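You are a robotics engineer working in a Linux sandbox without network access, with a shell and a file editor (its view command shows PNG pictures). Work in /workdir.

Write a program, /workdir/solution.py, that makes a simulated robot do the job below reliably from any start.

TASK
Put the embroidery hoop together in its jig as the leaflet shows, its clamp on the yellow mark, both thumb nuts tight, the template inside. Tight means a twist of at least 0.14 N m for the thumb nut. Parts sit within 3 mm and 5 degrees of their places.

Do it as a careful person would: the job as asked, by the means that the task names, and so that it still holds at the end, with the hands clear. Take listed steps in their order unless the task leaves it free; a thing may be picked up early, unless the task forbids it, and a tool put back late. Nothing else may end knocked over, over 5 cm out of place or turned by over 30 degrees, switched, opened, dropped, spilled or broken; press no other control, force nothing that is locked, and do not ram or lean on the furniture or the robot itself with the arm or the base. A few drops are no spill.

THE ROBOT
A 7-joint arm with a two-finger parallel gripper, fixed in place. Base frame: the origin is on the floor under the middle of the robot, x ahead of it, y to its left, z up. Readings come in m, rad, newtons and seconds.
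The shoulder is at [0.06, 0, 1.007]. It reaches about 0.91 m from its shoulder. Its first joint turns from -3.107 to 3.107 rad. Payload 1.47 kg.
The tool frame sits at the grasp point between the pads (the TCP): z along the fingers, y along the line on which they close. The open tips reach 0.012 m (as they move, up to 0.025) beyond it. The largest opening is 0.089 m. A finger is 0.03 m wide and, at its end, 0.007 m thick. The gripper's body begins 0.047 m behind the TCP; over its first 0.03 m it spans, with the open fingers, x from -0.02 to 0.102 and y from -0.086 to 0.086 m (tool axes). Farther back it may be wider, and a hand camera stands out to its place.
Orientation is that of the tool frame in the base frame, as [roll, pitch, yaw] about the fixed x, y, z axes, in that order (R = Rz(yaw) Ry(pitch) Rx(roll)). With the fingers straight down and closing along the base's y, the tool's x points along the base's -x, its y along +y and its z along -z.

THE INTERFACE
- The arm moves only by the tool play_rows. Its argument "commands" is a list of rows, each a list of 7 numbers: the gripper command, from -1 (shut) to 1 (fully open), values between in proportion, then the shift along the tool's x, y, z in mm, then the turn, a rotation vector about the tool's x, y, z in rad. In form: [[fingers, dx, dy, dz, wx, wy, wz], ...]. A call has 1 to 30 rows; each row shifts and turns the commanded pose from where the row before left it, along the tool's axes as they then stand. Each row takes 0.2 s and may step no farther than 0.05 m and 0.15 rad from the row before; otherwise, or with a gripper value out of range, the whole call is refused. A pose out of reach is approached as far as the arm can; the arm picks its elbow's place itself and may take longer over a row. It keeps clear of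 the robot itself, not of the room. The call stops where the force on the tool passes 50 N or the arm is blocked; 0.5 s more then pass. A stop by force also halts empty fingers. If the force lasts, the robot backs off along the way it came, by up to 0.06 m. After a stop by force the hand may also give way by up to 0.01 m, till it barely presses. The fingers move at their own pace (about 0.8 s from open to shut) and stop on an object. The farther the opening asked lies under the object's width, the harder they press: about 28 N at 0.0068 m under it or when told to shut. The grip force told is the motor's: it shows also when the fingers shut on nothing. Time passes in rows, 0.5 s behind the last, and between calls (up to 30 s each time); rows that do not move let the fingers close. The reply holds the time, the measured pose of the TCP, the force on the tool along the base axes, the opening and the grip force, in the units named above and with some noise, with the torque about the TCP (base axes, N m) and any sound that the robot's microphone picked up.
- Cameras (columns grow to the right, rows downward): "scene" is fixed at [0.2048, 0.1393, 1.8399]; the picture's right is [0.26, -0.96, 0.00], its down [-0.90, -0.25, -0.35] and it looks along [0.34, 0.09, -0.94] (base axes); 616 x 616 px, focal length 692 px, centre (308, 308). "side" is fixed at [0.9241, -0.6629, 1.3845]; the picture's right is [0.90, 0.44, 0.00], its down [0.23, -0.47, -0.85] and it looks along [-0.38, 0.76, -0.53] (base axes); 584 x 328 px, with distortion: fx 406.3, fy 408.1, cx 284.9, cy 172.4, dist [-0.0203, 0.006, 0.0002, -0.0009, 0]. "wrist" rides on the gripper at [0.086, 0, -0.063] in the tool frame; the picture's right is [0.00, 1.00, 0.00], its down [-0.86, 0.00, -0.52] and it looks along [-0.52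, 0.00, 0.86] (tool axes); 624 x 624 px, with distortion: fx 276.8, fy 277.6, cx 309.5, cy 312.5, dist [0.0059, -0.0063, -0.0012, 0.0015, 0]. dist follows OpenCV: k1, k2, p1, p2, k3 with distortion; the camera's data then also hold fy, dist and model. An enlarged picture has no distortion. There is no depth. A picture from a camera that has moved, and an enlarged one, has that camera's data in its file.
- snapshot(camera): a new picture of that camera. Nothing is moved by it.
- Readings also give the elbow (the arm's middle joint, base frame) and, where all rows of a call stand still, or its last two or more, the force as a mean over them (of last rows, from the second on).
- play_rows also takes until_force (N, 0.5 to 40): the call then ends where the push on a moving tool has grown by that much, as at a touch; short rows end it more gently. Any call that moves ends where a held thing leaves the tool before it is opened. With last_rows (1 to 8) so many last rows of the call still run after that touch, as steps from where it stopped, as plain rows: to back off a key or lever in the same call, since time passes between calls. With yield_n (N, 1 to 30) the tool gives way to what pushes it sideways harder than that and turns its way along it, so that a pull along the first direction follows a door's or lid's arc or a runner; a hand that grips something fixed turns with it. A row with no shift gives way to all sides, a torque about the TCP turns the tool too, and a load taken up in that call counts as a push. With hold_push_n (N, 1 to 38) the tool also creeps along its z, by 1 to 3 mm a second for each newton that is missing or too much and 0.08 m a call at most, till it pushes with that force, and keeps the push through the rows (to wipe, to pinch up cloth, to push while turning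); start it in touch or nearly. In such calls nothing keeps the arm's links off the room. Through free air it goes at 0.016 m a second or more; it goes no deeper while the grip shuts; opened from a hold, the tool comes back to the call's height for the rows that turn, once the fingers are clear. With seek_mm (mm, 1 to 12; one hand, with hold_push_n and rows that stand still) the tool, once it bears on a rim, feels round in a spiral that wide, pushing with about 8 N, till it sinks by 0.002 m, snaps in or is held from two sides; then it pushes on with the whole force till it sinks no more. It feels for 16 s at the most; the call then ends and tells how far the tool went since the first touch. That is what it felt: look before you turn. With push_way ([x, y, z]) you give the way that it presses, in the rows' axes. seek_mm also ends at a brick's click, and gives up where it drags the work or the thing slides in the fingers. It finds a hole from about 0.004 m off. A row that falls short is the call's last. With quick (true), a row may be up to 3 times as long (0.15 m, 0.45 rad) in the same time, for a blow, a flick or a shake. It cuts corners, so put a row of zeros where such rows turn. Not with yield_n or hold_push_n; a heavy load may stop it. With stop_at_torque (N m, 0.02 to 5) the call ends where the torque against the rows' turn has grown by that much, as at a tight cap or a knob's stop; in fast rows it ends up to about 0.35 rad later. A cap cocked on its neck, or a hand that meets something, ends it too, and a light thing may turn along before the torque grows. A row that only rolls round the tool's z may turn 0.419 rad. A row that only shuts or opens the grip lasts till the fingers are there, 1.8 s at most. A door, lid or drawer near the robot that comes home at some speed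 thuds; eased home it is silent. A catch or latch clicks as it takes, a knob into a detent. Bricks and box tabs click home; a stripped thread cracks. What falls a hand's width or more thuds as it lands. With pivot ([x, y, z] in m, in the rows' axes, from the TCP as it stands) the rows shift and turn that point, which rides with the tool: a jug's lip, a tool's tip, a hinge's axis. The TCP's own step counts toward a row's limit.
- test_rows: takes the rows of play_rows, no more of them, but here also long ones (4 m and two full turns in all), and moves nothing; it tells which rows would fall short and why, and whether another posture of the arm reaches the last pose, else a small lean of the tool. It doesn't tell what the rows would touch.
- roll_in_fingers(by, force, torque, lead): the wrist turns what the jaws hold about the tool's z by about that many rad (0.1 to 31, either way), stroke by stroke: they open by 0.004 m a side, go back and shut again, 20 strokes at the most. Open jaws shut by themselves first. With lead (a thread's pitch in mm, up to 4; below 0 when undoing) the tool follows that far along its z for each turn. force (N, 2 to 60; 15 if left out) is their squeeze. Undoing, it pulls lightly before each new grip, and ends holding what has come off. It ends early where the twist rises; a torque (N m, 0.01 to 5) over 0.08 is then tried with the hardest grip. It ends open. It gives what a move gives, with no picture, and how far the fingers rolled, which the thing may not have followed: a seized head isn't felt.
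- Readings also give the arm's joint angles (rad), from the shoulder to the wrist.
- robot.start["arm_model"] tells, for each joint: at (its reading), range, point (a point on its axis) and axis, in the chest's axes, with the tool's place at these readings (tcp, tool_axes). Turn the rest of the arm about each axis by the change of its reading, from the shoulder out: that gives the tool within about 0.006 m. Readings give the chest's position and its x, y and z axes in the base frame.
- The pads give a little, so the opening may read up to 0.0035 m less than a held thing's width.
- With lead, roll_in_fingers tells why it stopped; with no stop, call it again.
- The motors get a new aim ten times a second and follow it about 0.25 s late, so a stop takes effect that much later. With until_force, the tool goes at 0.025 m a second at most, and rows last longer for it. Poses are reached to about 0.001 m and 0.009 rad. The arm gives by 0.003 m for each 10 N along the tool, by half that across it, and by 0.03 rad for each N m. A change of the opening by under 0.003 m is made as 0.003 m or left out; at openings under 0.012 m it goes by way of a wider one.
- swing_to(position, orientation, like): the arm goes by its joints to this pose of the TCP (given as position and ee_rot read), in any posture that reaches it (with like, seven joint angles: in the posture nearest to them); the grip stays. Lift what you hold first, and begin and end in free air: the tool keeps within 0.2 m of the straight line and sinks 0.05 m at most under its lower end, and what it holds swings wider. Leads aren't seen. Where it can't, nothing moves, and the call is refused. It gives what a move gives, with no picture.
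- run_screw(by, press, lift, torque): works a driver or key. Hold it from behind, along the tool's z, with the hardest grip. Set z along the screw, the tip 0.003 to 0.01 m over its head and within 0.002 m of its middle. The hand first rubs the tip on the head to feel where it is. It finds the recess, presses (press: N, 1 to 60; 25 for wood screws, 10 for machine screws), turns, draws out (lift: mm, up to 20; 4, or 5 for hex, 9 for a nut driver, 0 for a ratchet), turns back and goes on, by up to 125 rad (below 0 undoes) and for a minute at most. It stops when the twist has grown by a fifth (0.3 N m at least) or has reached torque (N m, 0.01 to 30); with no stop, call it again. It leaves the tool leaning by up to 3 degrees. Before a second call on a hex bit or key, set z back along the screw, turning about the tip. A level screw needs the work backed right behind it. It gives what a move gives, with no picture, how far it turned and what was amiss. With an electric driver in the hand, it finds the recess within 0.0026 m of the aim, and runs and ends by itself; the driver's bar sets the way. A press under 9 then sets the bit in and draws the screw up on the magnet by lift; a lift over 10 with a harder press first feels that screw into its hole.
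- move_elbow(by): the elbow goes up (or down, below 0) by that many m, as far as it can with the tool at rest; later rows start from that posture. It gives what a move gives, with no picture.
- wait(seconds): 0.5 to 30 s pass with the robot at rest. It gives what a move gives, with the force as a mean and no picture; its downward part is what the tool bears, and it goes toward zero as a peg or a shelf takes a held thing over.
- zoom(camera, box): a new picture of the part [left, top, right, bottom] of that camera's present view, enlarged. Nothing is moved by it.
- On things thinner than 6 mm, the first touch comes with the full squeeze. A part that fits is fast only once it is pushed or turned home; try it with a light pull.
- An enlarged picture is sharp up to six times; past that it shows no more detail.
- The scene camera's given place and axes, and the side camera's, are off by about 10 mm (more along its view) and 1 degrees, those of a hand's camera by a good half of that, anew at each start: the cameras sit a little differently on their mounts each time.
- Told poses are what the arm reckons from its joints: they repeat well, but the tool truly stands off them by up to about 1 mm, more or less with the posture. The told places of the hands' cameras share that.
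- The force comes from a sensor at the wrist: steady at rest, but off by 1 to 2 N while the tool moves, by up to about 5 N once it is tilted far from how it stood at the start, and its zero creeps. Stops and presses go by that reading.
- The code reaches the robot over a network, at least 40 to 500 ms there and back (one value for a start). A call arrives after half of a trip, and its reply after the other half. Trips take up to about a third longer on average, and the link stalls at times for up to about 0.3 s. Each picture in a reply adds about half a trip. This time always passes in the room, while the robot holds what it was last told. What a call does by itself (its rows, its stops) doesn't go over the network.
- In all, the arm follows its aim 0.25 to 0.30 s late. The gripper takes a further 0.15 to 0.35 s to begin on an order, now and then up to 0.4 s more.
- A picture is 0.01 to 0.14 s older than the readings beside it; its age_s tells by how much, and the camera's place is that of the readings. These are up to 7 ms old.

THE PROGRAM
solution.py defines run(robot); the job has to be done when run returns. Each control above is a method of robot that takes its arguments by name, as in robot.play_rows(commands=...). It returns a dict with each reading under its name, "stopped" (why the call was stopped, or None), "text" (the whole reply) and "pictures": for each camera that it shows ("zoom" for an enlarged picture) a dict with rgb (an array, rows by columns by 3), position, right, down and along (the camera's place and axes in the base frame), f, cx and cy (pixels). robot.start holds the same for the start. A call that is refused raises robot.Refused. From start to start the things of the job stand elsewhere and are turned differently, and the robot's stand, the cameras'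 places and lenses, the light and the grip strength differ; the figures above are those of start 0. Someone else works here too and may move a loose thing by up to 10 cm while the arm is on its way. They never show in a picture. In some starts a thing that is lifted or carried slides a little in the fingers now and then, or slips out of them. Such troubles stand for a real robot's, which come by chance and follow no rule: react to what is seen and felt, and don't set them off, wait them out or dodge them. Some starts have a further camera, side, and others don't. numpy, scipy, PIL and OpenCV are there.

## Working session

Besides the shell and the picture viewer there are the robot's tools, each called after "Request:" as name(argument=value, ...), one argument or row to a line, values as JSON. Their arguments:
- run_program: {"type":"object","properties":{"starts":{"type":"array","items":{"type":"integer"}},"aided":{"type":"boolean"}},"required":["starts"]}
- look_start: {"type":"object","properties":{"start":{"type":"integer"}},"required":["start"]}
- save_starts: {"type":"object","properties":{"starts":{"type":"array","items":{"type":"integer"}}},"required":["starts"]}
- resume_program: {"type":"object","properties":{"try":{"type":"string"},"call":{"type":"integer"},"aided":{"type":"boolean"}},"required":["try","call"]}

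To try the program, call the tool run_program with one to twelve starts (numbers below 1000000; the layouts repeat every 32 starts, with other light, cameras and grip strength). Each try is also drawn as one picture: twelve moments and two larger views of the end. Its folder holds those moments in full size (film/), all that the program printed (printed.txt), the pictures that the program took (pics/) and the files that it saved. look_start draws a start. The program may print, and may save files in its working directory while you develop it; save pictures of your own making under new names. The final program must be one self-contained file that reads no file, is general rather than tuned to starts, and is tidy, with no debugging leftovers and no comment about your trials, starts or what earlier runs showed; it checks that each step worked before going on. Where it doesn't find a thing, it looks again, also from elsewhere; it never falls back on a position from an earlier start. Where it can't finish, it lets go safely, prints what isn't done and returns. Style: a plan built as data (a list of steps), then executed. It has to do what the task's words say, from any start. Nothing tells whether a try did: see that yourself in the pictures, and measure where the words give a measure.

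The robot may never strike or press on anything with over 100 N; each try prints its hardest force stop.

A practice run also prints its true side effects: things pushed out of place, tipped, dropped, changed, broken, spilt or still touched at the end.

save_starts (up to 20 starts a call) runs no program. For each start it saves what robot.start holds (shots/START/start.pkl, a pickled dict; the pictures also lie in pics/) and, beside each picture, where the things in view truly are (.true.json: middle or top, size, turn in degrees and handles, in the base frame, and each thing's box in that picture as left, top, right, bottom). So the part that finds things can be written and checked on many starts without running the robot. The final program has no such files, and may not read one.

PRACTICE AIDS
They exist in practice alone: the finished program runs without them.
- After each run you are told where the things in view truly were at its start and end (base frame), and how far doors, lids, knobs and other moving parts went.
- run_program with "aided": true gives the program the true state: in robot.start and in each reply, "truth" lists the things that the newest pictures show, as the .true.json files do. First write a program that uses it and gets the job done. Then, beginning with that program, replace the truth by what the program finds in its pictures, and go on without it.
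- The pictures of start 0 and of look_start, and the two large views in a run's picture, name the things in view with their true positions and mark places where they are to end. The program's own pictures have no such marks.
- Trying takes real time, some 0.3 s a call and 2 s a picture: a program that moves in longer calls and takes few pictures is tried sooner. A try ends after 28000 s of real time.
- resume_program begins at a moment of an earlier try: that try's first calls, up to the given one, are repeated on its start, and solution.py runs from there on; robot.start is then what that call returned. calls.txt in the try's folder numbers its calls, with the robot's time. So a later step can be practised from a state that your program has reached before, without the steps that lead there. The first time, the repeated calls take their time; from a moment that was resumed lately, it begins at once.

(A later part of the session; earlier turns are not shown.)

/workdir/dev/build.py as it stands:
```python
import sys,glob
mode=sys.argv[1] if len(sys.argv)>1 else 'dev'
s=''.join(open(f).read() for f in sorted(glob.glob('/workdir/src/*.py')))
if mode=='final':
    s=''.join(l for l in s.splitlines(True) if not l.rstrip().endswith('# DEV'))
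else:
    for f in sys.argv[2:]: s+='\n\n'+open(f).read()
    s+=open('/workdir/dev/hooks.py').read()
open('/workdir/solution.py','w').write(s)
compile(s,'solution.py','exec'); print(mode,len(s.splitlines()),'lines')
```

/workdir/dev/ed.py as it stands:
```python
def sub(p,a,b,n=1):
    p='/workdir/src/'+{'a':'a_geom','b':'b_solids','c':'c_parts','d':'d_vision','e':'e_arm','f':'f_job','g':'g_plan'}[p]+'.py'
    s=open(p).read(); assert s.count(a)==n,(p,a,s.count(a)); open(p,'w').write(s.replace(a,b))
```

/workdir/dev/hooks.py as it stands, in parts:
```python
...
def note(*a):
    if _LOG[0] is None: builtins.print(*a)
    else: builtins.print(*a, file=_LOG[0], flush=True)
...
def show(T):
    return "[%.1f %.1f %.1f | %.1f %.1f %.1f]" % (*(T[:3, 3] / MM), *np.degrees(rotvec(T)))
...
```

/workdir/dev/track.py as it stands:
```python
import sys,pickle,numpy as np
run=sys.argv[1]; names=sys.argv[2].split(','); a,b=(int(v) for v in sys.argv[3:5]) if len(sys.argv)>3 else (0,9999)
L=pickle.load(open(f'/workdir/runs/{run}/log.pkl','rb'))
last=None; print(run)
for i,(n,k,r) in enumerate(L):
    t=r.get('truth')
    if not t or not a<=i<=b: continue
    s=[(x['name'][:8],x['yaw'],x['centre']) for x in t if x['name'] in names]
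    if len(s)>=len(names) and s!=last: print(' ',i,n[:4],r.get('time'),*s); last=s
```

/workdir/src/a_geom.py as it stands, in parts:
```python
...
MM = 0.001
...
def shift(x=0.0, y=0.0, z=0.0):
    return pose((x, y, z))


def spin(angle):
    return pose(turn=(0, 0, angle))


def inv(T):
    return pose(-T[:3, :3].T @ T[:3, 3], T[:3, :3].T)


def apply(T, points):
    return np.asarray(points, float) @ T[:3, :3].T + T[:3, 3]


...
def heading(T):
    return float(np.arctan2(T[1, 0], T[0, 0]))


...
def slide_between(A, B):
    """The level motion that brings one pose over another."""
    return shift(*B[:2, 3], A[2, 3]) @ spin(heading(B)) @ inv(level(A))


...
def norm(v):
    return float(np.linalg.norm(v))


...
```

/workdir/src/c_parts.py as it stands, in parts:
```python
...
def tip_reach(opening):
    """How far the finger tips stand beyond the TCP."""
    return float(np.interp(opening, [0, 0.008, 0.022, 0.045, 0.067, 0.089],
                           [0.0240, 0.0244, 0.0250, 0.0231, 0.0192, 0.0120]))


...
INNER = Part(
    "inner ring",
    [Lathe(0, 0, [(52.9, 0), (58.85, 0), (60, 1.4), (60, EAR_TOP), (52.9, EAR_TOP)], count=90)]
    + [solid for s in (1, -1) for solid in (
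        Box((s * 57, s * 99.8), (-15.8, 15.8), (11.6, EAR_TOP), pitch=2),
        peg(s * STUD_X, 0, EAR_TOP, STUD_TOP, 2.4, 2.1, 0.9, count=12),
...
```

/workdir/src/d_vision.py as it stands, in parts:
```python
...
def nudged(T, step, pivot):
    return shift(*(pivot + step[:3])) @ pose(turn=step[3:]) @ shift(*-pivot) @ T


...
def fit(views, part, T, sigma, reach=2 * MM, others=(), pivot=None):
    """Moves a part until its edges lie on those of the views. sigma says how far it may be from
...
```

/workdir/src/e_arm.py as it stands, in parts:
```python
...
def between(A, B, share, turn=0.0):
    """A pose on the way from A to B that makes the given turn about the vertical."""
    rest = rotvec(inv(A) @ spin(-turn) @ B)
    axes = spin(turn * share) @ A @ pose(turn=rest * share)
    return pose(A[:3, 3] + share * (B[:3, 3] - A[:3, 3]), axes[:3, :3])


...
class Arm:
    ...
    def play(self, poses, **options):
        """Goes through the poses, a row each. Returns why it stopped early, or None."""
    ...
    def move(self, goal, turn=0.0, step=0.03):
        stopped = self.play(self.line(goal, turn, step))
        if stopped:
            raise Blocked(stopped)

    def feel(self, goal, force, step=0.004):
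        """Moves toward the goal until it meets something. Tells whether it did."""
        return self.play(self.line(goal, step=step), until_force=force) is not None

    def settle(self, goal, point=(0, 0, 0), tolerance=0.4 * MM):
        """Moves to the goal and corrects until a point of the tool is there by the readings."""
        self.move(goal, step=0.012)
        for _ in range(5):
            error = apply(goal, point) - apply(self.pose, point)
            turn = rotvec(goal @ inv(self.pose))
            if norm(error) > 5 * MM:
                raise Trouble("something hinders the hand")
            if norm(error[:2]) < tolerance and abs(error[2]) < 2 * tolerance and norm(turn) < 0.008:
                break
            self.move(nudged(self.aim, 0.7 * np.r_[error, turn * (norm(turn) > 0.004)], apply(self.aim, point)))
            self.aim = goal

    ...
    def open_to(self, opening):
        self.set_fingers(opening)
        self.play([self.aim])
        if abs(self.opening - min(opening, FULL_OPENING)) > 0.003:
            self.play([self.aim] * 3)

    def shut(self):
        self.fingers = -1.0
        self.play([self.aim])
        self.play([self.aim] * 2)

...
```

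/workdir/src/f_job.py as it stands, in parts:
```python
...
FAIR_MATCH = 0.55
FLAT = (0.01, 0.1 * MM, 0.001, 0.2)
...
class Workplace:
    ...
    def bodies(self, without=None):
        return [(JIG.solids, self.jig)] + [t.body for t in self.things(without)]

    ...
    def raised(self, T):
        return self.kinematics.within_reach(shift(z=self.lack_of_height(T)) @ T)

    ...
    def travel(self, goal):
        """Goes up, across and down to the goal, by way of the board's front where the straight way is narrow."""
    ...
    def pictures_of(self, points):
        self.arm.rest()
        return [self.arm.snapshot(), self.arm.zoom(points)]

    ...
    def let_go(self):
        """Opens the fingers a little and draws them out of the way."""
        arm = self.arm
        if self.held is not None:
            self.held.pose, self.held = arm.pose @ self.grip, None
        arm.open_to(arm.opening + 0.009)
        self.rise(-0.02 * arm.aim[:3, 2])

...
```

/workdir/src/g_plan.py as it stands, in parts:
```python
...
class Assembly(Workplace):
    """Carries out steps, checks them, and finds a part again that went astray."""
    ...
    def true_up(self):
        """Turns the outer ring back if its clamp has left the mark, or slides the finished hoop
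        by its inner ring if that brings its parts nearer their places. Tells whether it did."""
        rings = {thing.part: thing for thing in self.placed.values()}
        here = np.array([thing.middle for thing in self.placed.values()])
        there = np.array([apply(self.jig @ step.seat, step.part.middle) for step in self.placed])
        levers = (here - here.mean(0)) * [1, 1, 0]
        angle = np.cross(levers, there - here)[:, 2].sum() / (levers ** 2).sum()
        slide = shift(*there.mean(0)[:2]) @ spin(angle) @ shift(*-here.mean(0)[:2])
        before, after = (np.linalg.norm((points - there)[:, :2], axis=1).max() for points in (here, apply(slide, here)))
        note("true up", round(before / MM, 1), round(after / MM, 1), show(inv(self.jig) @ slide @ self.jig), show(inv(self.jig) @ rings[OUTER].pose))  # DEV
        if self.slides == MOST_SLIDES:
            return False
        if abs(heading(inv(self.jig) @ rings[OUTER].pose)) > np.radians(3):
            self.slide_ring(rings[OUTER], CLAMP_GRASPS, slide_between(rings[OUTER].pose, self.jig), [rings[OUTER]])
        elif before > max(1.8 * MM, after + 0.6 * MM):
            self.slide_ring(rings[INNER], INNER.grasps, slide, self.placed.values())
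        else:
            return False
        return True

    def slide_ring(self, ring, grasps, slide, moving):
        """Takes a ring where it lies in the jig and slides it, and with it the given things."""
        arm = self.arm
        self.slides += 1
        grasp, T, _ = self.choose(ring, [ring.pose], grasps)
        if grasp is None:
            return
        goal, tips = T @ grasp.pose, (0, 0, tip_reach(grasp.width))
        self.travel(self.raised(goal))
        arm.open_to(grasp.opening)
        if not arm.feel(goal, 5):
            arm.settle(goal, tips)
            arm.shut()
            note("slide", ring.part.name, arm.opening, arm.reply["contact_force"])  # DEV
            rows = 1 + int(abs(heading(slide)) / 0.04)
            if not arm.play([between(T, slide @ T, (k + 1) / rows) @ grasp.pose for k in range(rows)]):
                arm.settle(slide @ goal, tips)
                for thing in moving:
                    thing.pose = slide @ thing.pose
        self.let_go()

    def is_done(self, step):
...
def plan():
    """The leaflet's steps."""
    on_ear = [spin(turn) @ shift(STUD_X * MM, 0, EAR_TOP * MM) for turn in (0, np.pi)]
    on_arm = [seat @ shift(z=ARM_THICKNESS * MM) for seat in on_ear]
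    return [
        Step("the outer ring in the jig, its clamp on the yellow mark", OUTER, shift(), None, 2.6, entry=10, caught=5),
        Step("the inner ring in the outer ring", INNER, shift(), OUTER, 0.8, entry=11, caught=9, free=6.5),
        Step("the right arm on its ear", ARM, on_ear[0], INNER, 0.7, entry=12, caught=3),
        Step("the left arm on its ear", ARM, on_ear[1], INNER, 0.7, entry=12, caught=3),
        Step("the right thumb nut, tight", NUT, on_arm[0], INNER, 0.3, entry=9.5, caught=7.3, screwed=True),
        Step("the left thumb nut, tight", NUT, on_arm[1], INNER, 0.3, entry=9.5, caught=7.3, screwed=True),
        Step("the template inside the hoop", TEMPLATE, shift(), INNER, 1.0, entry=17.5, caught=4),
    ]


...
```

Request:
run_program(
  starts=[6,35],
  aided=true,
)

```text
start 6: the program ran to its end; ended at 1009 s after 523 calls; force stops 0; side effects: none; picture: runs/017_start6/film.png
truly, at the start (base frame, m): outer ring middle [0.338, 0.053, 0.751], turned 140.0 degrees; inner ring middle [0.62, -0.46, 0.761], turned 2.0 degrees; hoop arm middle [0.354, -0.395, 0.769], turned -90.0 degrees; hoop arm middle [0.416, -0.395, 0.769], turned -90.0 degrees; centring template middle [0.544, 0.086, 0.76], turned 10.0 degrees; thumb nut middle [0.43, -0.12, 0.754], turned -5.0 degrees; thumb nut middle [0.286, -0.131, 0.754], turned -77.0 degrees; orange banded cone middle [0.365, 0.277, 0.787], turned 70.0 degrees; purple banded cone middle [0.443, 0.277, 0.787], turned -150.0 degrees; pink banded cone middle [0.365, 0.355, 0.787], turned 0.0 degrees; order label middle [0.565, 0.325, 0.815], turned -90.0 degrees; teal banded cone middle [0.443, 0.355, 0.787], turned 140.0 degrees; label feeder middle [0.591,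 0.325, 0.777], turned -90.0 degrees
truly, at the end (base frame, m): outer ring middle [0.547, -0.16, 0.767], turned -90.0 degrees; inner ring middle [0.555, -0.16, 0.777], turned 90.0 degrees; hoop arm middle [0.555, -0.053, 0.787], turned 91.0 degrees; hoop arm middle [0.555, -0.266, 0.787], turned -90.0 degrees; centring template middle [0.556, -0.16, 0.776], turned -20.0 degrees; thumb nut middle [0.555, -0.234, 0.79], turned -75.0 degrees; thumb nut middle [0.554, -0.086, 0.79], turned -116.0 degrees; hoop jig middle [0.553, -0.16, 0.763], turned -90.0 degrees; hoop board middle [0.585, -0.16, 0.743], turned -90.0 degrees; leaflet middle [0.784, -0.16, 0.879], turned -90.0 degrees; arm rest middle [0.385, -0.395, 0.753], turned -90.0 degrees
truly, parts that move: order carton right bottom flap turns from 90 (shut) to 0 (open) degrees: -0 at the start, -0 to -0 on the way, -0 at the end
calls 524 cpu 88

start 35: the program ran to its end; ended at 997 s after 528 calls; force stops 0; side effects: none; picture: runs/017_start35/film.png
truly, at the start (base frame, m): outer ring middle [0.326, 0.043, 0.751], turned 73.0 degrees; inner ring middle [0.631, -0.555, 0.761], turned 13.0 degrees; hoop arm middle [0.354, -0.445, 0.769], turned -90.0 degrees; hoop arm middle [0.416, -0.445, 0.769], turned -90.0 degrees; centring template middle [0.591, 0.085, 0.76], turned 73.0 degrees; thumb nut middle [0.303, -0.162, 0.754], turned 113.0 degrees; thumb nut middle [0.343, -0.296, 0.754], turned -25.0 degrees; purple banded cone middle [0.443, 0.227, 0.787], turned -150.0 degrees; orange banded cone middle [0.365, 0.227, 0.787], turned 70.0 degrees; order label middle [0.565, 0.275, 0.815], turned -90.0 degrees; teal banded cone middle [0.443, 0.305, 0.787], turned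 140.0 degrees; pink banded cone middle [0.365, 0.305, 0.787], turned 0.0 degrees; label feeder middle [0.591, 0.275, 0.777], turned -90.0 degrees; hoop jig middle [0.553, -0.21, 0.763], turned -90.0 degrees
truly, at the end (base frame, m): outer ring middle [0.548, -0.209, 0.767], turned -90.0 degrees; inner ring middle [0.555, -0.21, 0.777], turned 90.0 degrees; hoop arm middle [0.556, -0.103, 0.787], turned 89.0 degrees; hoop arm middle [0.555, -0.316, 0.787], turned -88.0 degrees; centring template middle [0.556, -0.209, 0.776], turned 38.0 degrees; thumb nut middle [0.555, -0.136, 0.79], turned 77.0 degrees; thumb nut middle [0.554, -0.284, 0.79], turned -36.0 degrees; hoop jig middle [0.553, -0.21, 0.763], turned -90.0 degrees; hoop board middle [0.585, -0.21, 0.743], turned -90.0 degrees; leaflet middle [0.784, -0.21, 0.879], turned -90.0 degrees; arm rest middle [0.385, -0.445, 0.753], turned -90.0 degrees
truly, parts that move: order carton right bottom flap turns from 90 (shut) to 0 (open) degrees: -0 at the start, -0 to -0 on the way, -0 at the end
calls 529 cpu 116
```

```bash
cd /workdir; for r in 017_start6 017_start35; do grep "^!!\|^--\|^jig\|^true\|^slide\|^==\|check outer\|roll_in" runs/$r/log.txt | sed 's/contact_force.*fingers rolled/rolled/' | cut -c1-150; echo; done; for r in 016_start8 016_start11 016_start12 016_start41; do echo $r; grep "^!!\|^--\|^true\|^slide\|^==\|reach failed" runs/$r/log.txt | cut -c1-120; done
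```

```text
jig [ 0.5549 -0.1601  0.7621] -90.04 mount [ 98.2  -5.3 -57.7] [0.9, 0.87, 0.86, 0.84, 0.84, 0.86]
== the outer ring in the jig, its clamp on the yellow mark 35.0
jig again 0.93 [0.2 0.0 -0.0 | -0.0 -0.0 -0.0] ov5
jig again 0.93 [-0.1 -0.0 -0.0 | -0.0 -0.0 0.0] ov6
check outer ring 0.9 [-0.3 0.5 0.2 | -0.0 0.1 0.2] middle off [-0.3  0.5] ov7
== the inner ring in the outer ring 123.2
== the right arm on its ear 180.1
== the left arm on its ear 237.5
== the right thumb nut, tight 294.5
   <230 roll_in_fingers> time: 351.2 / rolled: 3.002 / strokes: 3
   <238 roll_in_fingers> time: 403.6 / rolled: 13.003 / strokes: 5
   <243 roll_in_fingers> time: 455.3 / rolled: 13.003 / strokes: 5
   <246 roll_in_fingers> time: 500.9 / rolled: 8.884 / strokes: 5 / stopped: the twist at the wrist rose to the torque asked for
   <254 roll_in_fingers> time: 522.6 / rolled: 0.017 / strokes: 2 / stopped: the twist at the wrist rose to the torque asked for
== the left thumb nut, tight 537.0
   <303 roll_in_fingers> time: 597.8 / rolled: 3.002 / strokes: 3
   <306 roll_in_fingers> time: 653.8 / rolled: 13.003 / strokes: 6
   <314 roll_in_fingers> time: 711.4 / rolled: 13.003 / strokes: 6
!! Trouble: -- pretended
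jig again 0.86 [-0.0 -0.1 0.0 | 0.0 -0.0 -0.0] ov44
jig again 0.92 [-0.0 -0.1 -0.0 | -0.0 0.0 -0.0] ov53
check outer ring 0.79 [1.2 -0.6 0.1 | -0.0 -0.0 -0.4] middle off [ 1.2 -0.6] ov54
== the left thumb nut, tight 754.8
   <358 roll_in_fingers> time: 806.8 / rolled: 8.884 / strokes: 5 / stopped: the twist at the wrist rose to the torque asked for
   <361 roll_in_fingers> time: 823.5 / rolled: 0.017 / strokes: 2 / stopped: the twist at the wrist rose to the torque asked for
== the template inside the hoop 838.5
jig again 0.85 [0.1 -0.0 -0.0 | 0.0 -0.0 0.0] ov64
jig again 0.88 [0.1 0.3 0.1 | -0.0 -0.0 0.0] ov77
check outer ring 0.87 [-0.4 0.4 0.2 | -0.1 -0.0 -0.3] middle off [-0.5  0.4] ov78
-- turning the ring
slide outer ring 0.0481 [0.5, 0.7, 0.1]
jig again 0.84 [0.2 0.1 -0.0 | 0.0 0.0 -0.0] ov79
jig again 0.83 [0.1 0.1 -0.0 | 0.0 0.0 -0.0] ov92
check outer ring 0.79 [-0.7 0.3 0.2 | -0.0 -0.0 -15.9] middle off [-2.7  0.5] ov93
true up 2.7 2.1 [0.6 -0.1 0.0 | 0.0 0.0 0.1] [-0.7 0.3 0.0 | 0.0 0.0 -15.9]
slide outer ring 0.0481 [1.1, 0.6, 0.0]
jig again 0.86 [0.0 -0.1 0.0 | 0.0 0.0 0.0] ov94
jig again 0.91 [0.2 -0.1 0.0 | -0.0 0.0 -0.0] ov107
check outer ring 0.85 [0.3 -0.6 0.1 | -0.0 0.0 -0.1] middle off [ 0.3 -0.6] ov108
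true up 1.0 0.6 [-0.0 0.6 0.0 | 0.0 0.0 -0.0] [0.3 -0.6 0.0 | 0.0 0.0 -0.1]
!! calls 524 cpu 88

jig [ 0.555  -0.2104  0.7613] -90.21 mount [ 85.   -1.7 -61.7] [0.81, 0.85, 0.8, 0.81, 0.86, 0.85]
== the outer ring in the jig, its clamp on the yellow mark 33.5
jig again 0.93 [0.6 0.1 0.1 | 0.0 -0.0 -0.0] ov5
jig again 0.96 [0.2 -0.1 0.0 | 0.0 -0.0 -0.0] ov6
check outer ring 0.91 [-0.4 0.8 0.2 | 0.0 0.1 0.1] middle off [-0.4  0.8] ov7
== the inner ring in the outer ring 117.8
!! Trouble: the part slipped in the fingers
== the inner ring in the outer ring 157.7
== the right arm on its ear 218.7
== the left arm on its ear 265.6
== the right thumb nut, tight 307.4
   <238 roll_in_fingers> time: 364.1 / rolled: 3.002 / strokes: 3
   <241 roll_in_fingers> time: 411.5 / rolled: 13.003 / strokes: 5
   <246 roll_in_fingers> time: 461.9 / rolled: 13.003 / strokes: 5
   <249 roll_in_fingers> time: 507.6 / rolled: 8.884 / strokes: 5 / stopped: the twist at the wrist rose to the torque asked for
   <256 roll_in_fingers> time: 527.3 / rolled: 0.017 / strokes: 2 / stopped: the twist at the wrist rose to the torque asked for
== the left thumb nut, tight 537.1
!! Trouble: the thumb nut isn't where it was seen
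== the left thumb nut, tight 575.8
   <316 roll_in_fingers> time: 633.1 / rolled: 3.002 / strokes: 3
   <324 roll_in_fingers> time: 684.2 / rolled: 13.003 / strokes: 5
   <332 roll_in_fingers> time: 736.8 / rolled: 13.003 / strokes: 5
!! Trouble: -- pretended
jig again 0.78 [-0.2 0.5 -0.0 | 0.0 0.0 0.0] ov48
jig again 0.87 [-0.4 0.3 0.0 | 0.0 0.0 -0.0] ov57
check outer ring 0.9 [-3.0 0.2 0.1 | -0.0 0.0 0.0] middle off [-3.   0.2] ov58
== the left thumb nut, tight 777.9
   <371 roll_in_fingers> time: 823.6 / rolled: 8.796 / strokes: 5 / stopped: the twist at the wrist rose to the torque asked for
   <375 roll_in_fingers> time: 840.7 / rolled: 0.017 / strokes: 2 / stopped: the twist at the wrist rose to the torque asked for
== the template inside the hoop 849.9
jig again 0.83 [-0.0 0.3 0.0 | 0.0 0.0 -0.0] ov68
jig again 0.91 [0.2 0.1 0.1 | -0.0 0.0 0.0] ov81
check outer ring 0.88 [0.3 -0.1 0.2 | -0.0 0.0 -0.4] middle off [ 0.3 -0.1] ov82
-- turning the ring
slide outer ring 0.048 [0.3, -0.7, 0.6]
jig again 0.84 [-0.2 0.3 0.0 | 0.0 0.0 0.0] ov83
jig again 0.87 [0.2 0.2 0.0 | 0.0 0.0 0.0] ov96
check outer ring 0.84 [-0.1 -0.5 0.1 | 0.0 0.0 15.7] middle off [ 1.8 -0.2] ov97
true up 1.8 2.0 [0.1 0.0 -0.0 | 0.0 0.0 0.3] [-0.1 -0.5 0.0 | 0.0 0.0 15.7]
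slide outer ring 0.048 [0.8, 0.0, -0.4]
jig again 0.82 [-0.2 0.1 0.0 | 0.0 0.0 0.0] ov98
jig again 0.91 [0.0 0.2 -0.1 | 0.0 0.0 0.0] ov111
check outer ring 0.89 [-0.6 0.4 0.0 | 0.0 0.0 -0.4] middle off [-0.7  0.4] ov112
true up 0.8 0.5 [0.3 -0.1 0.0 | 0.0 0.0 0.3] [-0.6 0.4 0.0 | 0.0 0.0 -0.4]
!! calls 529 cpu 116

016_start8
== the outer ring in the jig, its clamp on the yellow mark 36.2
== the inner ring in the outer ring 116.5
== the right arm on its ear 157.1
== the left arm on its ear 208.5
== the right thumb nut, tight 253.7
!! Trouble: the thumb nut sits askew in the fingers
== the right thumb nut, tight 331.2
== the left thumb nut, tight 581.1
== the template inside the hoop 829.7
true up 3.0 0.9 [-1.1 0.2 -0.0 | 0.0 0.0 0.9]
true up 2.2 0.8 [-0.8 -0.1 0.0 | 0.0 0.0 0.7]
true up 1.6 0.8 [-0.4 -0.1 0.0 | 0.0 0.0 0.4]
!! calls 525 cpu 106
016_start11
== the outer ring in the jig, its clamp on the yellow mark 36.2
== the inner ring in the outer ring 122.0
== the right arm on its ear 164.8
== the left arm on its ear 216.9
== the right thumb nut, tight 266.1
!! Trouble: a pose is out of reach
!! Trouble: a pose is out of reach
== the right thumb nut, tight 415.1
!! Trouble: a pose is out of reach
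!! Trouble: a pose is out of reach
== the right thumb nut, tight 510.4
== the left thumb nut, tight 593.9
== the template inside the hoop 829.3
true up 1.8 0.9 [-0.0 0.8 0.0 | 0.0 0.0 0.4]
true up 2.7 0.8 [-0.1 0.8 0.0 | 0.0 0.0 -0.7]
true up 2.2 1.0 [0.6 0.6 0.0 | 0.0 0.0 -0.4]
true up 2.6 1.0 [0.3 0.7 0.0 | 0.0 0.0 -0.7]
!! calls 586 cpu 112
016_start12
== the outer ring in the jig, its clamp on the yellow mark 36.4
!! Trouble: the part slipped in the fingers
== the outer ring in the jig, its clamp on the yellow mark 100.1
== the inner ring in the outer ring 175.7
== the right arm on its ear 231.9
== the left arm on its ear 285.5
== the right thumb nut, tight 333.8
== the left thumb nut, tight 570.1
== the template inside the hoop 813.6
true up 1.2 0.9 [0.2 0.4 0.0 | 0.0 0.0 0.4]
!! calls 434 cpu 91
016_start41
== the outer ring in the jig, its clamp on the yellow mark 42.6
== the inner ring in the outer ring 149.8
== the right arm on its ear 212.2
== the left arm on its ear 275.7
== the right thumb nut, tight 348.9
== the left thumb nut, tight 640.6
== the template inside the hoop 915.6
true up 1.4 0.8 [0.8 0.2 0.0 | 0.0 0.0 0.3]
!! calls 411 cpu 81
```

```bash
cd /workdir; for r in 016_start11 016_start8; do sed -n '/^== the template/,$p' runs/$r/log.txt | grep "^check hoop\|^check inner\|^check outer\|^true\|^choose inner" | cut -c1-120; echo; done; python dev/track.py 016_start11 "hoop jig,inner ring" 440 600
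```

```text
check hoop arm 0.86 [0.4 -0.3 0.2 | 0.0 -0.0 2.8] middle off [0.3 0.5] ov72
check hoop arm 0.89 [-0.6 -0.0 0.1 | -0.0 -0.0 -0.6] middle off [-0.5 -1.7] ov74
check inner ring 0.87 [-0.8 0.3 0.1 | -0.1 -0.0 -0.6] middle off [ 0.1 -0.4] ov76
check outer ring 0.88 [0.8 -0.6 0.2 | -0.1 0.0 -0.1] middle off [ 0.8 -0.6] ov77
true up 1.8 0.9 [-0.0 0.8 0.0 | 0.0 0.0 0.4]
choose inner ring 7.91 [35.7 -42.5 37.1 | 169.1 61.6 0.0] rolls 0.51 0.51
check hoop arm 0.85 [0.5 -0.4 0.2 | 0.1 -0.1 2.8] middle off [0.4 2.6] ov85
check hoop arm 0.88 [-0.5 -0.0 0.2 | -0.0 -0.1 -0.7] middle off [-0.3  0.3] ov87
check inner ring 0.88 [-0.9 0.1 0.2 | -0.1 -0.0 0.5] middle off [ 0.1 -0.3] ov89
check outer ring 0.87 [0.9 -0.4 0.4 | -0.1 0.0 -0.0] middle off [ 0.9 -0.4] ov90
true up 2.7 0.8 [-0.1 0.8 0.0 | 0.0 0.0 -0.7]
choose inner ring 7.91 [35.7 -42.5 37.1 | 169.1 61.6 0.0] rolls 0.49 0.49
check hoop arm 0.89 [0.4 -0.3 0.1 | 0.0 -0.0 2.8] middle off [1.  1.9] ov98
check hoop arm 0.89 [-0.6 0.0 0.1 | -0.0 -0.0 -0.6] middle off [-1.3 -0.1] ov100
check inner ring 0.87 [-1.0 -0.2 -0.0 | -0.0 -0.0 0.2] middle off [-0.7 -0.3] ov102
check outer ring 0.85 [0.3 -0.1 0.1 | -0.0 0.0 0.0] middle off [ 0.3 -0.1] ov103
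true up 2.2 1.0 [0.6 0.6 0.0 | 0.0 0.0 -0.4]
choose inner ring 7.91 [35.7 -42.5 37.1 | 169.1 61.6 0.0] rolls 0.5 0.5
check hoop arm 0.86 [0.4 -0.4 0.2 | 0.0 -0.0 2.8] middle off [0.7 2.4] ov111
check hoop arm 0.89 [-0.6 -0.0 0.1 | -0.0 -0.0 -0.7] middle off [-1.   0.2] ov113
check inner ring 0.87 [-1.0 0.0 0.1 | -0.1 -0.0 0.5] middle off [-0.3 -0.3] ov115
check outer ring 0.85 [0.7 -0.4 0.2 | -0.1 0.0 0.1] middle off [ 0.7 -0.4] ov116
true up 2.6 1.0 [0.3 0.7 0.0 | 0.0 0.0 -0.7]

check hoop arm 0.9 [-0.5 -0.2 -0.2 | -0.0 0.1 0.8] middle off [-1.3 -1. ] ov64
check hoop arm 0.91 [0.7 0.4 -0.1 | -0.0 0.1 -3.4] middle off [ 1.5 -2.6] ov66
check inner ring 0.89 [-0.4 -0.0 0.0 | -0.1 -0.0 -0.6] middle off [0.8 0.1] ov68
check outer ring 0.88 [1.2 0.1 0.1 | -0.0 -0.0 -0.3] middle off [1.2 0.1] ov69
true up 3.0 0.9 [-1.1 0.2 -0.0 | 0.0 0.0 0.9]
choose inner ring 7.93 [35.7 -42.5 37.1 | 169.1 61.6 0.0] rolls 0.61 0.61
check hoop arm 0.88 [-0.6 -0.2 -0.2 | -0.0 0.1 0.8] middle off [-1. -1.] ov77
check hoop arm 0.89 [0.6 0.4 -0.1 | -0.0 0.1 -3.4] middle off [ 1.  -1.9] ov79
check inner ring 0.9 [-0.7 0.3 0.0 | -0.0 -0.0 -0.4] middle off [0.5 0.4] ov81
check outer ring 0.89 [1.2 0.1 0.0 | -0.0 -0.0 -0.2] middle off [1.1 0.1] ov82
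true up 2.2 0.8 [-0.8 -0.1 0.0 | 0.0 0.0 0.7]
choose inner ring 7.93 [35.7 -42.5 37.1 | 169.1 61.6 0.0] rolls 0.61 0.61
check hoop arm 0.9 [-0.5 -0.1 -0.1 | -0.0 0.1 0.8] middle off [-0.5 -0.6] ov90
check hoop arm 0.88 [0.7 0.4 -0.0 | -0.0 0.1 -3.4] middle off [ 0.7 -1.4] ov92
check inner ring 0.89 [-1.0 0.3 0.1 | -0.0 -0.1 -0.2] middle off [0.  0.5] ov94
check outer ring 0.86 [1.0 0.2 0.1 | -0.0 -0.0 -0.2] middle off [1.  0.2] ov95
true up 1.6 0.8 [-0.4 -0.1 0.0 | 0.0 0.0 0.4]

016_start11
  440 wait 891.8 ('inner ri', 89.0, [0.605, -0.16, 0.777]) ('hoop jig', -90.0, [0.603, -0.16, 0.763])
  459 play 912.6 ('inner ri', 90.0, [0.604, -0.16, 0.777]) ('hoop jig', -90.0, [0.603, -0.16, 0.763])
  462 play 915.3 ('inner ri', 91.0, [0.605, -0.16, 0.777]) ('hoop jig', -90.0, [0.603, -0.16, 0.763])
  503 play 958.7 ('inner ri', 91.0, [0.605, -0.161, 0.777]) ('hoop jig', -90.0, [0.603, -0.16, 0.763])
  505 play 960.5 ('inner ri', 90.0, [0.604, -0.16, 0.777]) ('hoop jig', -90.0, [0.603, -0.16, 0.763])
  506 play 961.4 ('inner ri', 90.0, [0.605, -0.16, 0.777]) ('hoop jig', -90.0, [0.603, -0.16, 0.763])
  508 play 963.0 ('inner ri', 90.0, [0.605, -0.159, 0.777]) ('hoop jig', -90.0, [0.603, -0.16, 0.763])
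  511 play 965.9 ('inner ri', 90.0, [0.605, -0.16, 0.777]) ('hoop jig', -90.0, [0.603, -0.16, 0.763])
```

```bash
cd /workdir; python - <<'E'
import sys; sys.path.insert(0,'dev')
from ed import sub
sub('g','''        goal, tips = T @ grasp.pose, (0, 0, tip_reach(grasp.width))
        self.travel(self.raised(goal))
        arm.open_to(grasp.opening)
        if not arm.feel(goal, 5):
            arm.settle(goal, tips)
            arm.shut()
            note("slide", ring.part.name, arm.opening, arm.reply["contact_force"])  # DEV
            rows = 1 + int(abs(heading(slide)) / 0.04)
            if not arm.play([between(T, slide @ T, (k + 1) / rows) @ grasp.pose for k in range(rows)]):
                arm.settle(slide @ goal, tips)
                for thing in moving:
                    thing.pose = slide @ thing.pose
        self.let_go()
''','''        self.travel(self.raised(T @ grasp.pose))
        arm.open_to(grasp.opening)
        if not arm.feel(T @ grasp.pose, 5):
            arm.settle(T @ grasp.pose, (0, 0, tip_reach(grasp.width)))
            arm.shut()
            seen, quality = fit(self.pictures_of(ring.corners), ring.part, T, FLAT, 3 * MM, self.bodies(ring))
            note("slide", ring.part.name, arm.opening, arm.reply["contact_force"], round(quality, 2), show(inv(T) @ seen))  # DEV
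            start = slide_between(T, seen) @ T if quality > FAIR_MATCH else T
            hand, rows = inv(start) @ arm.pose, 1 + int(abs(heading(slide)) / 0.04)
            if not arm.play([between(start, slide @ T, (k + 1) / rows) @ hand for k in range(rows)]):
                arm.settle(slide @ T @ hand, inv(hand)[:3, 3], 0.25 * MM)
                for thing in moving:
                    thing.pose = slide @ thing.pose
        self.let_go()
''')
sub('g','elif before > max(1.8 * MM, after + 0.6 * MM):','elif before > max(2 * MM, after + 0.6 * MM):')
sub('g','OUTER, shift(), None, 2.6, entry=10','OUTER, shift(), None, 3.5, entry=10')
sub('e','''norm(turn) < 0.008:
                break
            self.move(nudged(self.aim, 0.7 * np.r_[error, turn * (norm(turn) > 0.004)], apply(self.aim, point)))''','''norm(turn) < 20 * tolerance:
                break
            correction = 0.7 * np.r_[error, turn * (norm(turn) > 10 * tolerance)]
            self.move(nudged(self.aim, correction, apply(self.aim, point)))''')
E
grep -n "settle(" src/*.py; sed -n '/def settle/,/def swing/p' src/e_arm.py
```

```text
src/e_arm.py:177:    def settle(self, goal, point=(0, 0, 0), tolerance=0.4 * MM):
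src/f_job.py:392:                arm.settle(thing.pose @ grasp.pose, (0, 0, tip_reach(grasp.width)), 0.6 * MM)
src/g_plan.py:85:                arm.settle(above, self.grip[:3, 3])
src/g_plan.py:125:            arm.settle(goal, (0, 0, tip_reach(0.022)))
src/g_plan.py:258:            arm.settle(T @ grasp.pose, (0, 0, tip_reach(grasp.width)))
src/g_plan.py:265:                arm.settle(slide @ T @ hand, inv(hand)[:3, 3], 0.25 * MM)
    def settle(self, goal, point=(0, 0, 0), tolerance=0.4 * MM):
        """Moves to the goal and corrects until a point of the tool is there by the readings."""
        self.move(goal, step=0.012)
        for _ in range(5):
            error = apply(goal, point) - apply(self.pose, point)
            turn = rotvec(goal @ inv(self.pose))
            if norm(error) > 5 * MM:
                raise Trouble("something hinders the hand")
            if norm(error[:2]) < tolerance and abs(error[2]) < 2 * tolerance and norm(turn) < 20 * tolerance:
                break
            correction = 0.7 * np.r_[error, turn * (norm(turn) > 10 * tolerance)]
            self.move(nudged(self.aim, correction, apply(self.aim, point)))
            self.aim = goal

    def swing(self, goal):
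```

```bash
cd /workdir; cat > dev/torture3.py <<'E'
# ---- practice only: push the hoop aside before truing up
_DONE = {}
_true_up0 = Assembly.true_up
def _true_up(self):
    if not _DONE.get("slid") and self.jig[1, 3] > 0:
        _DONE["slid"] = 1
        ring = next(t for t in self.placed.values() if t.part is INNER)
        note("-- pushing the hoop")
        self.slide_ring(ring, INNER.grasps, self.jig @ shift(0.002, 0.0) @ spin(0.01) @ inv(self.jig), self.placed.values())
        return True
    return _true_up0(self)
Assembly.true_up = _true_up
E
python dev/build.py dev dev/torture3.py
```

```text
dev 2010 lines
```

Request:
run_program(
  starts=[32,34,37,39,42,47],
  aided=true,
)

```text
start 32: the program ran to its end; ended at 899 s after 408 calls; force stops 0; side effects: none; picture: runs/018_start32/film.png
truly, at the start (base frame, m): outer ring middle [0.295, 0.266, 0.751], turned 42.0 degrees; inner ring middle [0.893, 0.023, 0.761], turned 137.0 degrees; hoop arm middle [0.636, -0.064, 0.769], turned -45.0 degrees; hoop arm middle [0.68, -0.021, 0.769], turned -45.0 degrees; centring template middle [0.472, 0.522, 0.76], turned 153.0 degrees; thumb nut middle [0.55, 0.034, 0.754], turned 116.0 degrees; thumb nut middle [0.434, 0.362, 0.754], turned 17.0 degrees; arm rest middle [0.658, -0.043, 0.753], turned -45.0 degrees
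truly, at the end (base frame, m): outer ring middle [0.607, 0.239, 0.767], turned -45.0 degrees; inner ring middle [0.613, 0.243, 0.777], turned 135.0 degrees; hoop arm middle [0.537, 0.318, 0.787], turned 137.0 degrees; hoop arm middle [0.689, 0.168, 0.787], turned -46.0 degrees; centring template middle [0.613, 0.244, 0.776], turned 153.0 degrees; thumb nut middle [0.666, 0.191, 0.79], turned 75.0 degrees; thumb nut middle [0.561, 0.295, 0.79], turned -54.0 degrees; hoop jig middle [0.61, 0.242, 0.763], turned -45.0 degrees; hoop board middle [0.633, 0.265, 0.743], turned -45.0 degrees
calls 409 cpu 65

start 34: the program ran to its end; ended at 1066 s after 502 calls; force stops 0; side effects: none; picture: runs/018_start34/film.png
truly, at the start (base frame, m): outer ring middle [0.285, 0.256, 0.751], turned 32.0 degrees; inner ring middle [0.892, 0.032, 0.761], turned -162.0 degrees; hoop arm middle [0.636, -0.064, 0.769], turned -45.0 degrees; hoop arm middle [0.68, -0.021, 0.769], turned -45.0 degrees; centring template middle [0.487, 0.541, 0.76], turned 23.0 degrees; thumb nut middle [0.404, 0.12, 0.754], turned -97.0 degrees; thumb nut middle [0.378, 0.466, 0.754], turned 143.0 degrees; purple banded cone middle [0.224, 0.474, 0.787], turned -105.0 degrees; order label middle [0.276, 0.594, 0.815], turned -45.0 degrees; orange banded cone middle [0.168, 0.419, 0.787], turned 115.0 degrees; label feeder middle [0.294, 0.612, 0.777], turned -45.0 degrees; teal banded cone middle [0.168, 0.529, 0.787], turned -175.0 degrees; hoop jig middle [0.61, 0.242, 0.763], turned -45.0 degrees; hoop board middle [0.633, 0.265, 0.743], turned -45.0 degrees; leaflet middle [0.773, 0.406, 0.879], turned -45.0 degrees
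truly, at the end (base frame, m): outer ring middle [0.607, 0.237, 0.767], turned -45.0 degrees; inner ring middle [0.612, 0.244, 0.777], turned 135.0 degrees; hoop arm middle [0.536, 0.318, 0.787], turned 138.0 degrees; hoop arm middle [0.687, 0.167, 0.787], turned -45.0 degrees; centring template middle [0.612, 0.243, 0.776], turned -97.0 degrees; thumb nut middle [0.664, 0.191, 0.79], turned -133.0 degrees; thumb nut middle [0.56, 0.296, 0.79], turned 132.0 degrees; hoop jig middle [0.61, 0.242, 0.763], turned -45.0 degrees; hoop board middle [0.633, 0.265, 0.743], turned -45.0 degrees
truly, parts that move: order carton right wall turns from 90 (shut) to 0 (open) degrees: 2 at the start, 2 to 2 on the way, 2 at the end; order carton back wall turns from 90 (shut) to 0 (open) degrees: 178 at the start, 178 to 178 on the way, 178 at the end
calls 503 cpu 79

start 37: the program ran to its end; ended at 1029 s after 542 calls; force stops 0; side effects: none; picture: runs/018_start37/film.png
truly, at the start (base frame, m): outer ring middle [0.311, 0.423, 0.751], turned 61.0 degrees; inner ring middle [0.907, 0.132, 0.761], turned -125.0 degrees; hoop arm middle [0.671, 0.042, 0.769], turned -45.0 degrees; hoop arm middle [0.715, 0.085, 0.769], turned -45.0 degrees; centring template middle [0.454, 0.509, 0.76], turned -124.0 degrees; thumb nut middle [0.616, 0.146, 0.754], turned -110.0 degrees; thumb nut middle [0.451, 0.28, 0.754], turned 92.0 degrees; orange banded cone middle [0.204, 0.525, 0.787], turned 115.0 degrees; pink banded cone middle [0.149, 0.58, 0.787], turned 45.0 degrees; purple banded cone middle [0.259, 0.58, 0.787], turned -105.0 degrees; teal banded cone middle [0.204, 0.635, 0.787], turned -175.0 degrees
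truly, at the end (base frame, m): outer ring middle [0.642, 0.344, 0.767], turned -45.0 degrees; inner ring middle [0.648, 0.349, 0.777], turned -45.0 degrees; hoop arm middle [0.572, 0.425, 0.787], turned 135.0 degrees; hoop arm middle [0.723, 0.274, 0.787], turned -45.0 degrees; centring template middle [0.648, 0.349, 0.776], turned -154.0 degrees; thumb nut middle [0.7, 0.297, 0.79], turned -149.0 degrees; thumb nut middle [0.595, 0.401, 0.79], turned 20.0 degrees; hoop jig middle [0.646, 0.348, 0.763], turned -45.0 degrees
truly, parts that move: order carton right bottom flap turns from 90 (shut) to 0 (open) degrees: -0 at the start, -0 to -0 on the way, -0 at the end
calls 543 cpu 105

start 39: the program ran to its end; ended at 1046 s after 569 calls; force stops 0; side effects: none; picture: runs/018_start39/film.png
truly, at the start (base frame, m): outer ring middle [0.224, 0.446, 0.751], turned 144.0 degrees; inner ring middle [0.714, 0.119, 0.761], turned -53.0 degrees; hoop arm middle [0.53, 0.042, 0.769], turned -45.0 degrees; hoop arm middle [0.573, 0.085, 0.769], turned -45.0 degrees; centring template middle [0.32, 0.575, 0.76], turned 47.0 degrees; thumb nut middle [0.25, 0.276, 0.754], turned -116.0 degrees; thumb nut middle [0.475, 0.2, 0.754], turned 123.0 degrees; hoop jig middle [0.504, 0.348, 0.763], turned -45.0 degrees; hoop board middle [0.527, 0.371, 0.743], turned -45.0 degrees; leaflet middle [0.667, 0.512, 0.879], turned -45.0 degrees; purple banded cone middle [0.118, 0.58, 0.787], turned -105.0 degrees
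truly, at the end (base frame, m): outer ring middle [0.501, 0.344, 0.767], turned -45.0 degrees; inner ring middle [0.506, 0.35, 0.777], turned -45.0 degrees; hoop arm middle [0.429, 0.425, 0.787], turned 136.0 degrees; hoop arm middle [0.582, 0.275, 0.787], turned -45.0 degrees; centring template middle [0.507, 0.35, 0.776], turned 17.0 degrees; thumb nut middle [0.453, 0.402, 0.79], turned 39.0 degrees; thumb nut middle [0.559, 0.298, 0.79], turned 86.0 degrees; hoop jig middle [0.504, 0.349, 0.763], turned -45.0 degrees; hoop board middle [0.527, 0.371, 0.743], turned -45.0 degrees; arm rest middle [0.552, 0.064, 0.753], turned -45.0 degrees
truly, parts that move: order carton right wall turns from 90 (shut) to 0 (open) degrees: 2 at the start, 2 to 2 on the way, 2 at the end
calls 570 cpu 102

start 42: the program ran to its end; ended at 989 s after 505 calls; force stops 0; side effects: none; picture: runs/018_start42/film.png
truly, at the start (base frame, m): outer ring middle [0.372, 0.291, 0.751], turned -121.0 degrees; inner ring middle [0.849, 0.184, 0.761], turned 45.0 degrees; hoop arm middle [0.671, 0.042, 0.769], turned -45.0 degrees; hoop arm middle [0.715, 0.085, 0.769], turned -45.0 degrees; centring template middle [0.463, 0.593, 0.76], turned -144.0 degrees; thumb nut middle [0.443, 0.179, 0.754], turned 45.0 degrees; thumb nut middle [0.401, 0.46, 0.754], turned 158.0 degrees; orange banded cone middle [0.204, 0.525, 0.787], turned 115.0 degrees; pink banded cone middle [0.149, 0.58, 0.787], turned 45.0 degrees; purple banded cone middle [0.259, 0.58, 0.787], turned -105.0 degrees; teal banded cone middle [0.204, 0.635, 0.787], turned -175.0 degrees; order carton right bottom flap middle [0.046, 0.675, 0.744], turned to -0.0 degrees (shut 90.0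, open 0.0); order label middle [0.311, 0.7, 0.815], turned -45.0 degrees; order carton back bottom flap middle [0.022, 0.694, 0.751], turned to 0.0 degrees (shut 90.0, open 0.0); order carton right wall middle [0.113, 0.742, 0.744], turned to 2.0 degrees (shut 90.0, open 0.0)
truly, at the end (base frame, m): outer ring middle [0.642, 0.344, 0.767], turned -45.0 degrees; inner ring middle [0.647, 0.35, 0.777], turned 135.0 degrees; hoop arm middle [0.57, 0.425, 0.787], turned 138.0 degrees; hoop arm middle [0.723, 0.275, 0.787], turned -44.0 degrees; centring template middle [0.647, 0.349, 0.776], turned -171.0 degrees; thumb nut middle [0.699, 0.298, 0.79], turned 11.0 degrees; thumb nut middle [0.594, 0.402, 0.79], turned 88.0 degrees; hoop jig middle [0.646, 0.348, 0.763], turned -45.0 degrees
truly, parts that move: order carton right bottom flap turns from 90 (shut) to 0 (open) degrees: -0 at the start, -0 to -0 on the way, -0 at the end; order carton back bottom flap turns from 90 (shut) to 0 (open) degrees: 0 at the start, 0 to 0 on the way, 0 at the end; order carton right wall turns from 90 (shut) to 0 (open) degrees: 2 at the start, 2 to 2 on the way, 2 at the end
calls 506 cpu 96

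start 47: the program ran to its end; ended at 1155 s after 595 calls; force stops 0; side effects: none; picture: runs/018_start47/film.png
truly, at the start (base frame, m): outer ring middle [0.337, 0.199, 0.751], turned -94.0 degrees; inner ring middle [0.905, -0.037, 0.761], turned -28.0 degrees; hoop arm middle [0.671, -0.1, 0.769], turned -45.0 degrees; hoop arm middle [0.715, -0.056, 0.769], turned -45.0 degrees; centring template middle [0.418, 0.397, 0.76], turned 74.0 degrees; thumb nut middle [0.515, -0.011, 0.754], turned -35.0 degrees; thumb nut middle [0.431, 0.031, 0.751], turned -122.0 degrees; arm rest middle [0.693, -0.078, 0.753], turned -45.0 degrees; hoop jig middle [0.646, 0.207, 0.763], turned -45.0 degrees; hoop board middle [0.668, 0.23, 0.743], turned -45.0 degrees
truly, at the end (base frame, m): outer ring middle [0.642, 0.203, 0.767], turned -45.0 degrees; inner ring middle [0.647, 0.209, 0.777], turned -45.0 degrees; hoop arm middle [0.571, 0.283, 0.787], turned 137.0 degrees; hoop arm middle [0.722, 0.133, 0.787], turned -46.0 degrees; centring template middle [0.647, 0.208, 0.776], turned 43.0 degrees; thumb nut middle [0.699, 0.156, 0.79], turned 166.0 degrees; thumb nut middle [0.594, 0.261, 0.79], turned 166.0 degrees; hoop jig middle [0.646, 0.207, 0.763], turned -45.0 degrees; hoop board middle [0.668, 0.23, 0.743], turned -45.0 degrees
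truly, parts that move: order carton right bottom flap turns from 90 (shut) to 0 (open) degrees: -0 at the start, -0 to -0 on the way, -0 at the end; order carton back bottom flap turns from 90 (shut) to 0 (open) degrees: 0 at the start, 0 to 0 on the way, 0 at the end
calls 596 cpu 118
```

```bash
cd /workdir; cp solution.py dev/sol_018.py; for r in 018_start32 018_start34 018_start37 018_start39 018_start42 018_start47; do echo $r; grep "^!!\|^--\|^true\|^slide\|reach failed\|^drag\|stopped: [^t]" runs/$r/log.txt | cut -c1-130; done
```

```text
018_start32
-- pushing the hoop
slide inner ring 0.0088 [-0.3, 0.1, 0.0] 0.85 [-0.4 0.0 0.3 | 0.0 0.1 0.1]
true up 2.0 0.9 [-1.3 -0.3 0.0 | 0.0 0.0 -0.4] [0.5 0.2 0.0 | 0.0 0.0 0.3]
!! calls 409 cpu 65
018_start34
-- pushing the hoop
slide inner ring 0.0088 [1.0, -0.2, -0.4] 0.9 [0.0 -0.4 0.2 | 0.0 0.1 0.4]
true up 2.5 0.9 [-0.8 0.7 -0.0 | 0.0 0.0 -0.3] [0.9 -0.3 0.0 | 0.0 0.0 -0.3]
slide inner ring 0.0088 [1.3, 0.2, 0.1] 0.84 [-0.5 0.1 0.1 | 0.0 0.1 -0.1]
true up 1.7 0.7 [-1.0 0.3 0.0 | 0.0 0.0 0.2] [1.6 -0.7 0.0 | 0.0 0.0 -0.3]
!! calls 503 cpu 79
018_start37
!! Trouble: the hoop arm sits askew in the fingers
!! Trouble: the hoop arm sits askew in the fingers
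-- pushing the hoop
slide inner ring 0.0088 [-0.1, 0.1, 0.3] 0.9 [-0.4 -0.1 0.0 | 0.0 0.0 0.4]
true up 2.4 0.9 [-1.8 0.4 0.0 | 0.0 0.0 0.1] [0.9 -0.3 0.0 | 0.0 0.0 0.0]
slide inner ring 0.0088 [-0.2, 0.3, 0.4] 0.89 [-0.2 -0.1 0.0 | 0.0 0.0 -0.1]
true up 1.5 0.6 [-0.9 0.3 0.0 | 0.0 0.0 -0.2] [1.0 -0.2 0.0 | 0.0 0.0 0.0]
!! calls 543 cpu 105
018_start39
!! Trouble: the part slipped in the fingers
-- pushing the hoop
slide inner ring 0.0088 [-1.2, -1.8, 0.4] 0.89 [-0.6 0.0 0.3 | 0.0 0.1 -0.1]
true up 2.0 0.8 [-1.4 0.3 0.0 | 0.0 0.0 -0.4] [0.7 -0.1 0.0 | 0.0 0.0 -0.2]
slide inner ring 0.0088 [-0.7, 0.3, 0.2] 0.85 [-0.1 0.3 0.2 | 0.0 0.1 -0.3]
true up 1.2 0.6 [-0.5 -0.0 0.0 | 0.0 0.0 -0.3] [1.1 0.0 0.0 | 0.0 0.0 -0.2]
!! calls 570 cpu 102
018_start42
!! Trouble: the part slipped in the fingers
!! Trouble: the part slipped in the fingers
-- pushing the hoop
slide inner ring 0.0088 [3.1, 0.9, 0.8] 0.88 [0.8 -0.7 0.2 | 0.0 0.1 0.1]
true up 3.2 1.1 [-1.7 0.6 0.0 | 0.0 0.0 -0.8] [0.9 -0.0 0.0 | 0.0 0.0 -0.3]
slide inner ring 0.0088 [2.4, 0.5, 0.9] 0.86 [0.5 0.2 0.2 | -0.0 0.1 -0.1]
true up 1.8 0.8 [0.1 0.1 0.0 | 0.0 0.0 -0.5] [0.8 0.2 0.0 | 0.0 0.0 -0.2]
!! calls 506 cpu 96
018_start47
!! Trouble: the part slipped in the fingers
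-- pushing the hoop
slide inner ring 0.009 [0.1, 0.2, 0.4] 0.86 [-0.2 0.0 0.2 | -0.0 0.1 0.1]
true up 3.4 1.1 [-2.0 0.7 0.0 | 0.0 0.0 -0.2] [1.2 -0.1 0.0 | 0.0 0.0 -0.4]
slide inner ring 0.009 [0.0, -0.1, 0.1] 0.87 [0.5 -0.3 0.2 | -0.0 0.1 -0.1]
true up 1.1 0.8 [0.1 0.6 0.0 | 0.0 0.0 -0.0] [0.6 -0.5 0.0 | 0.0 0.0 -0.3]
!! calls 596 cpu 118
```

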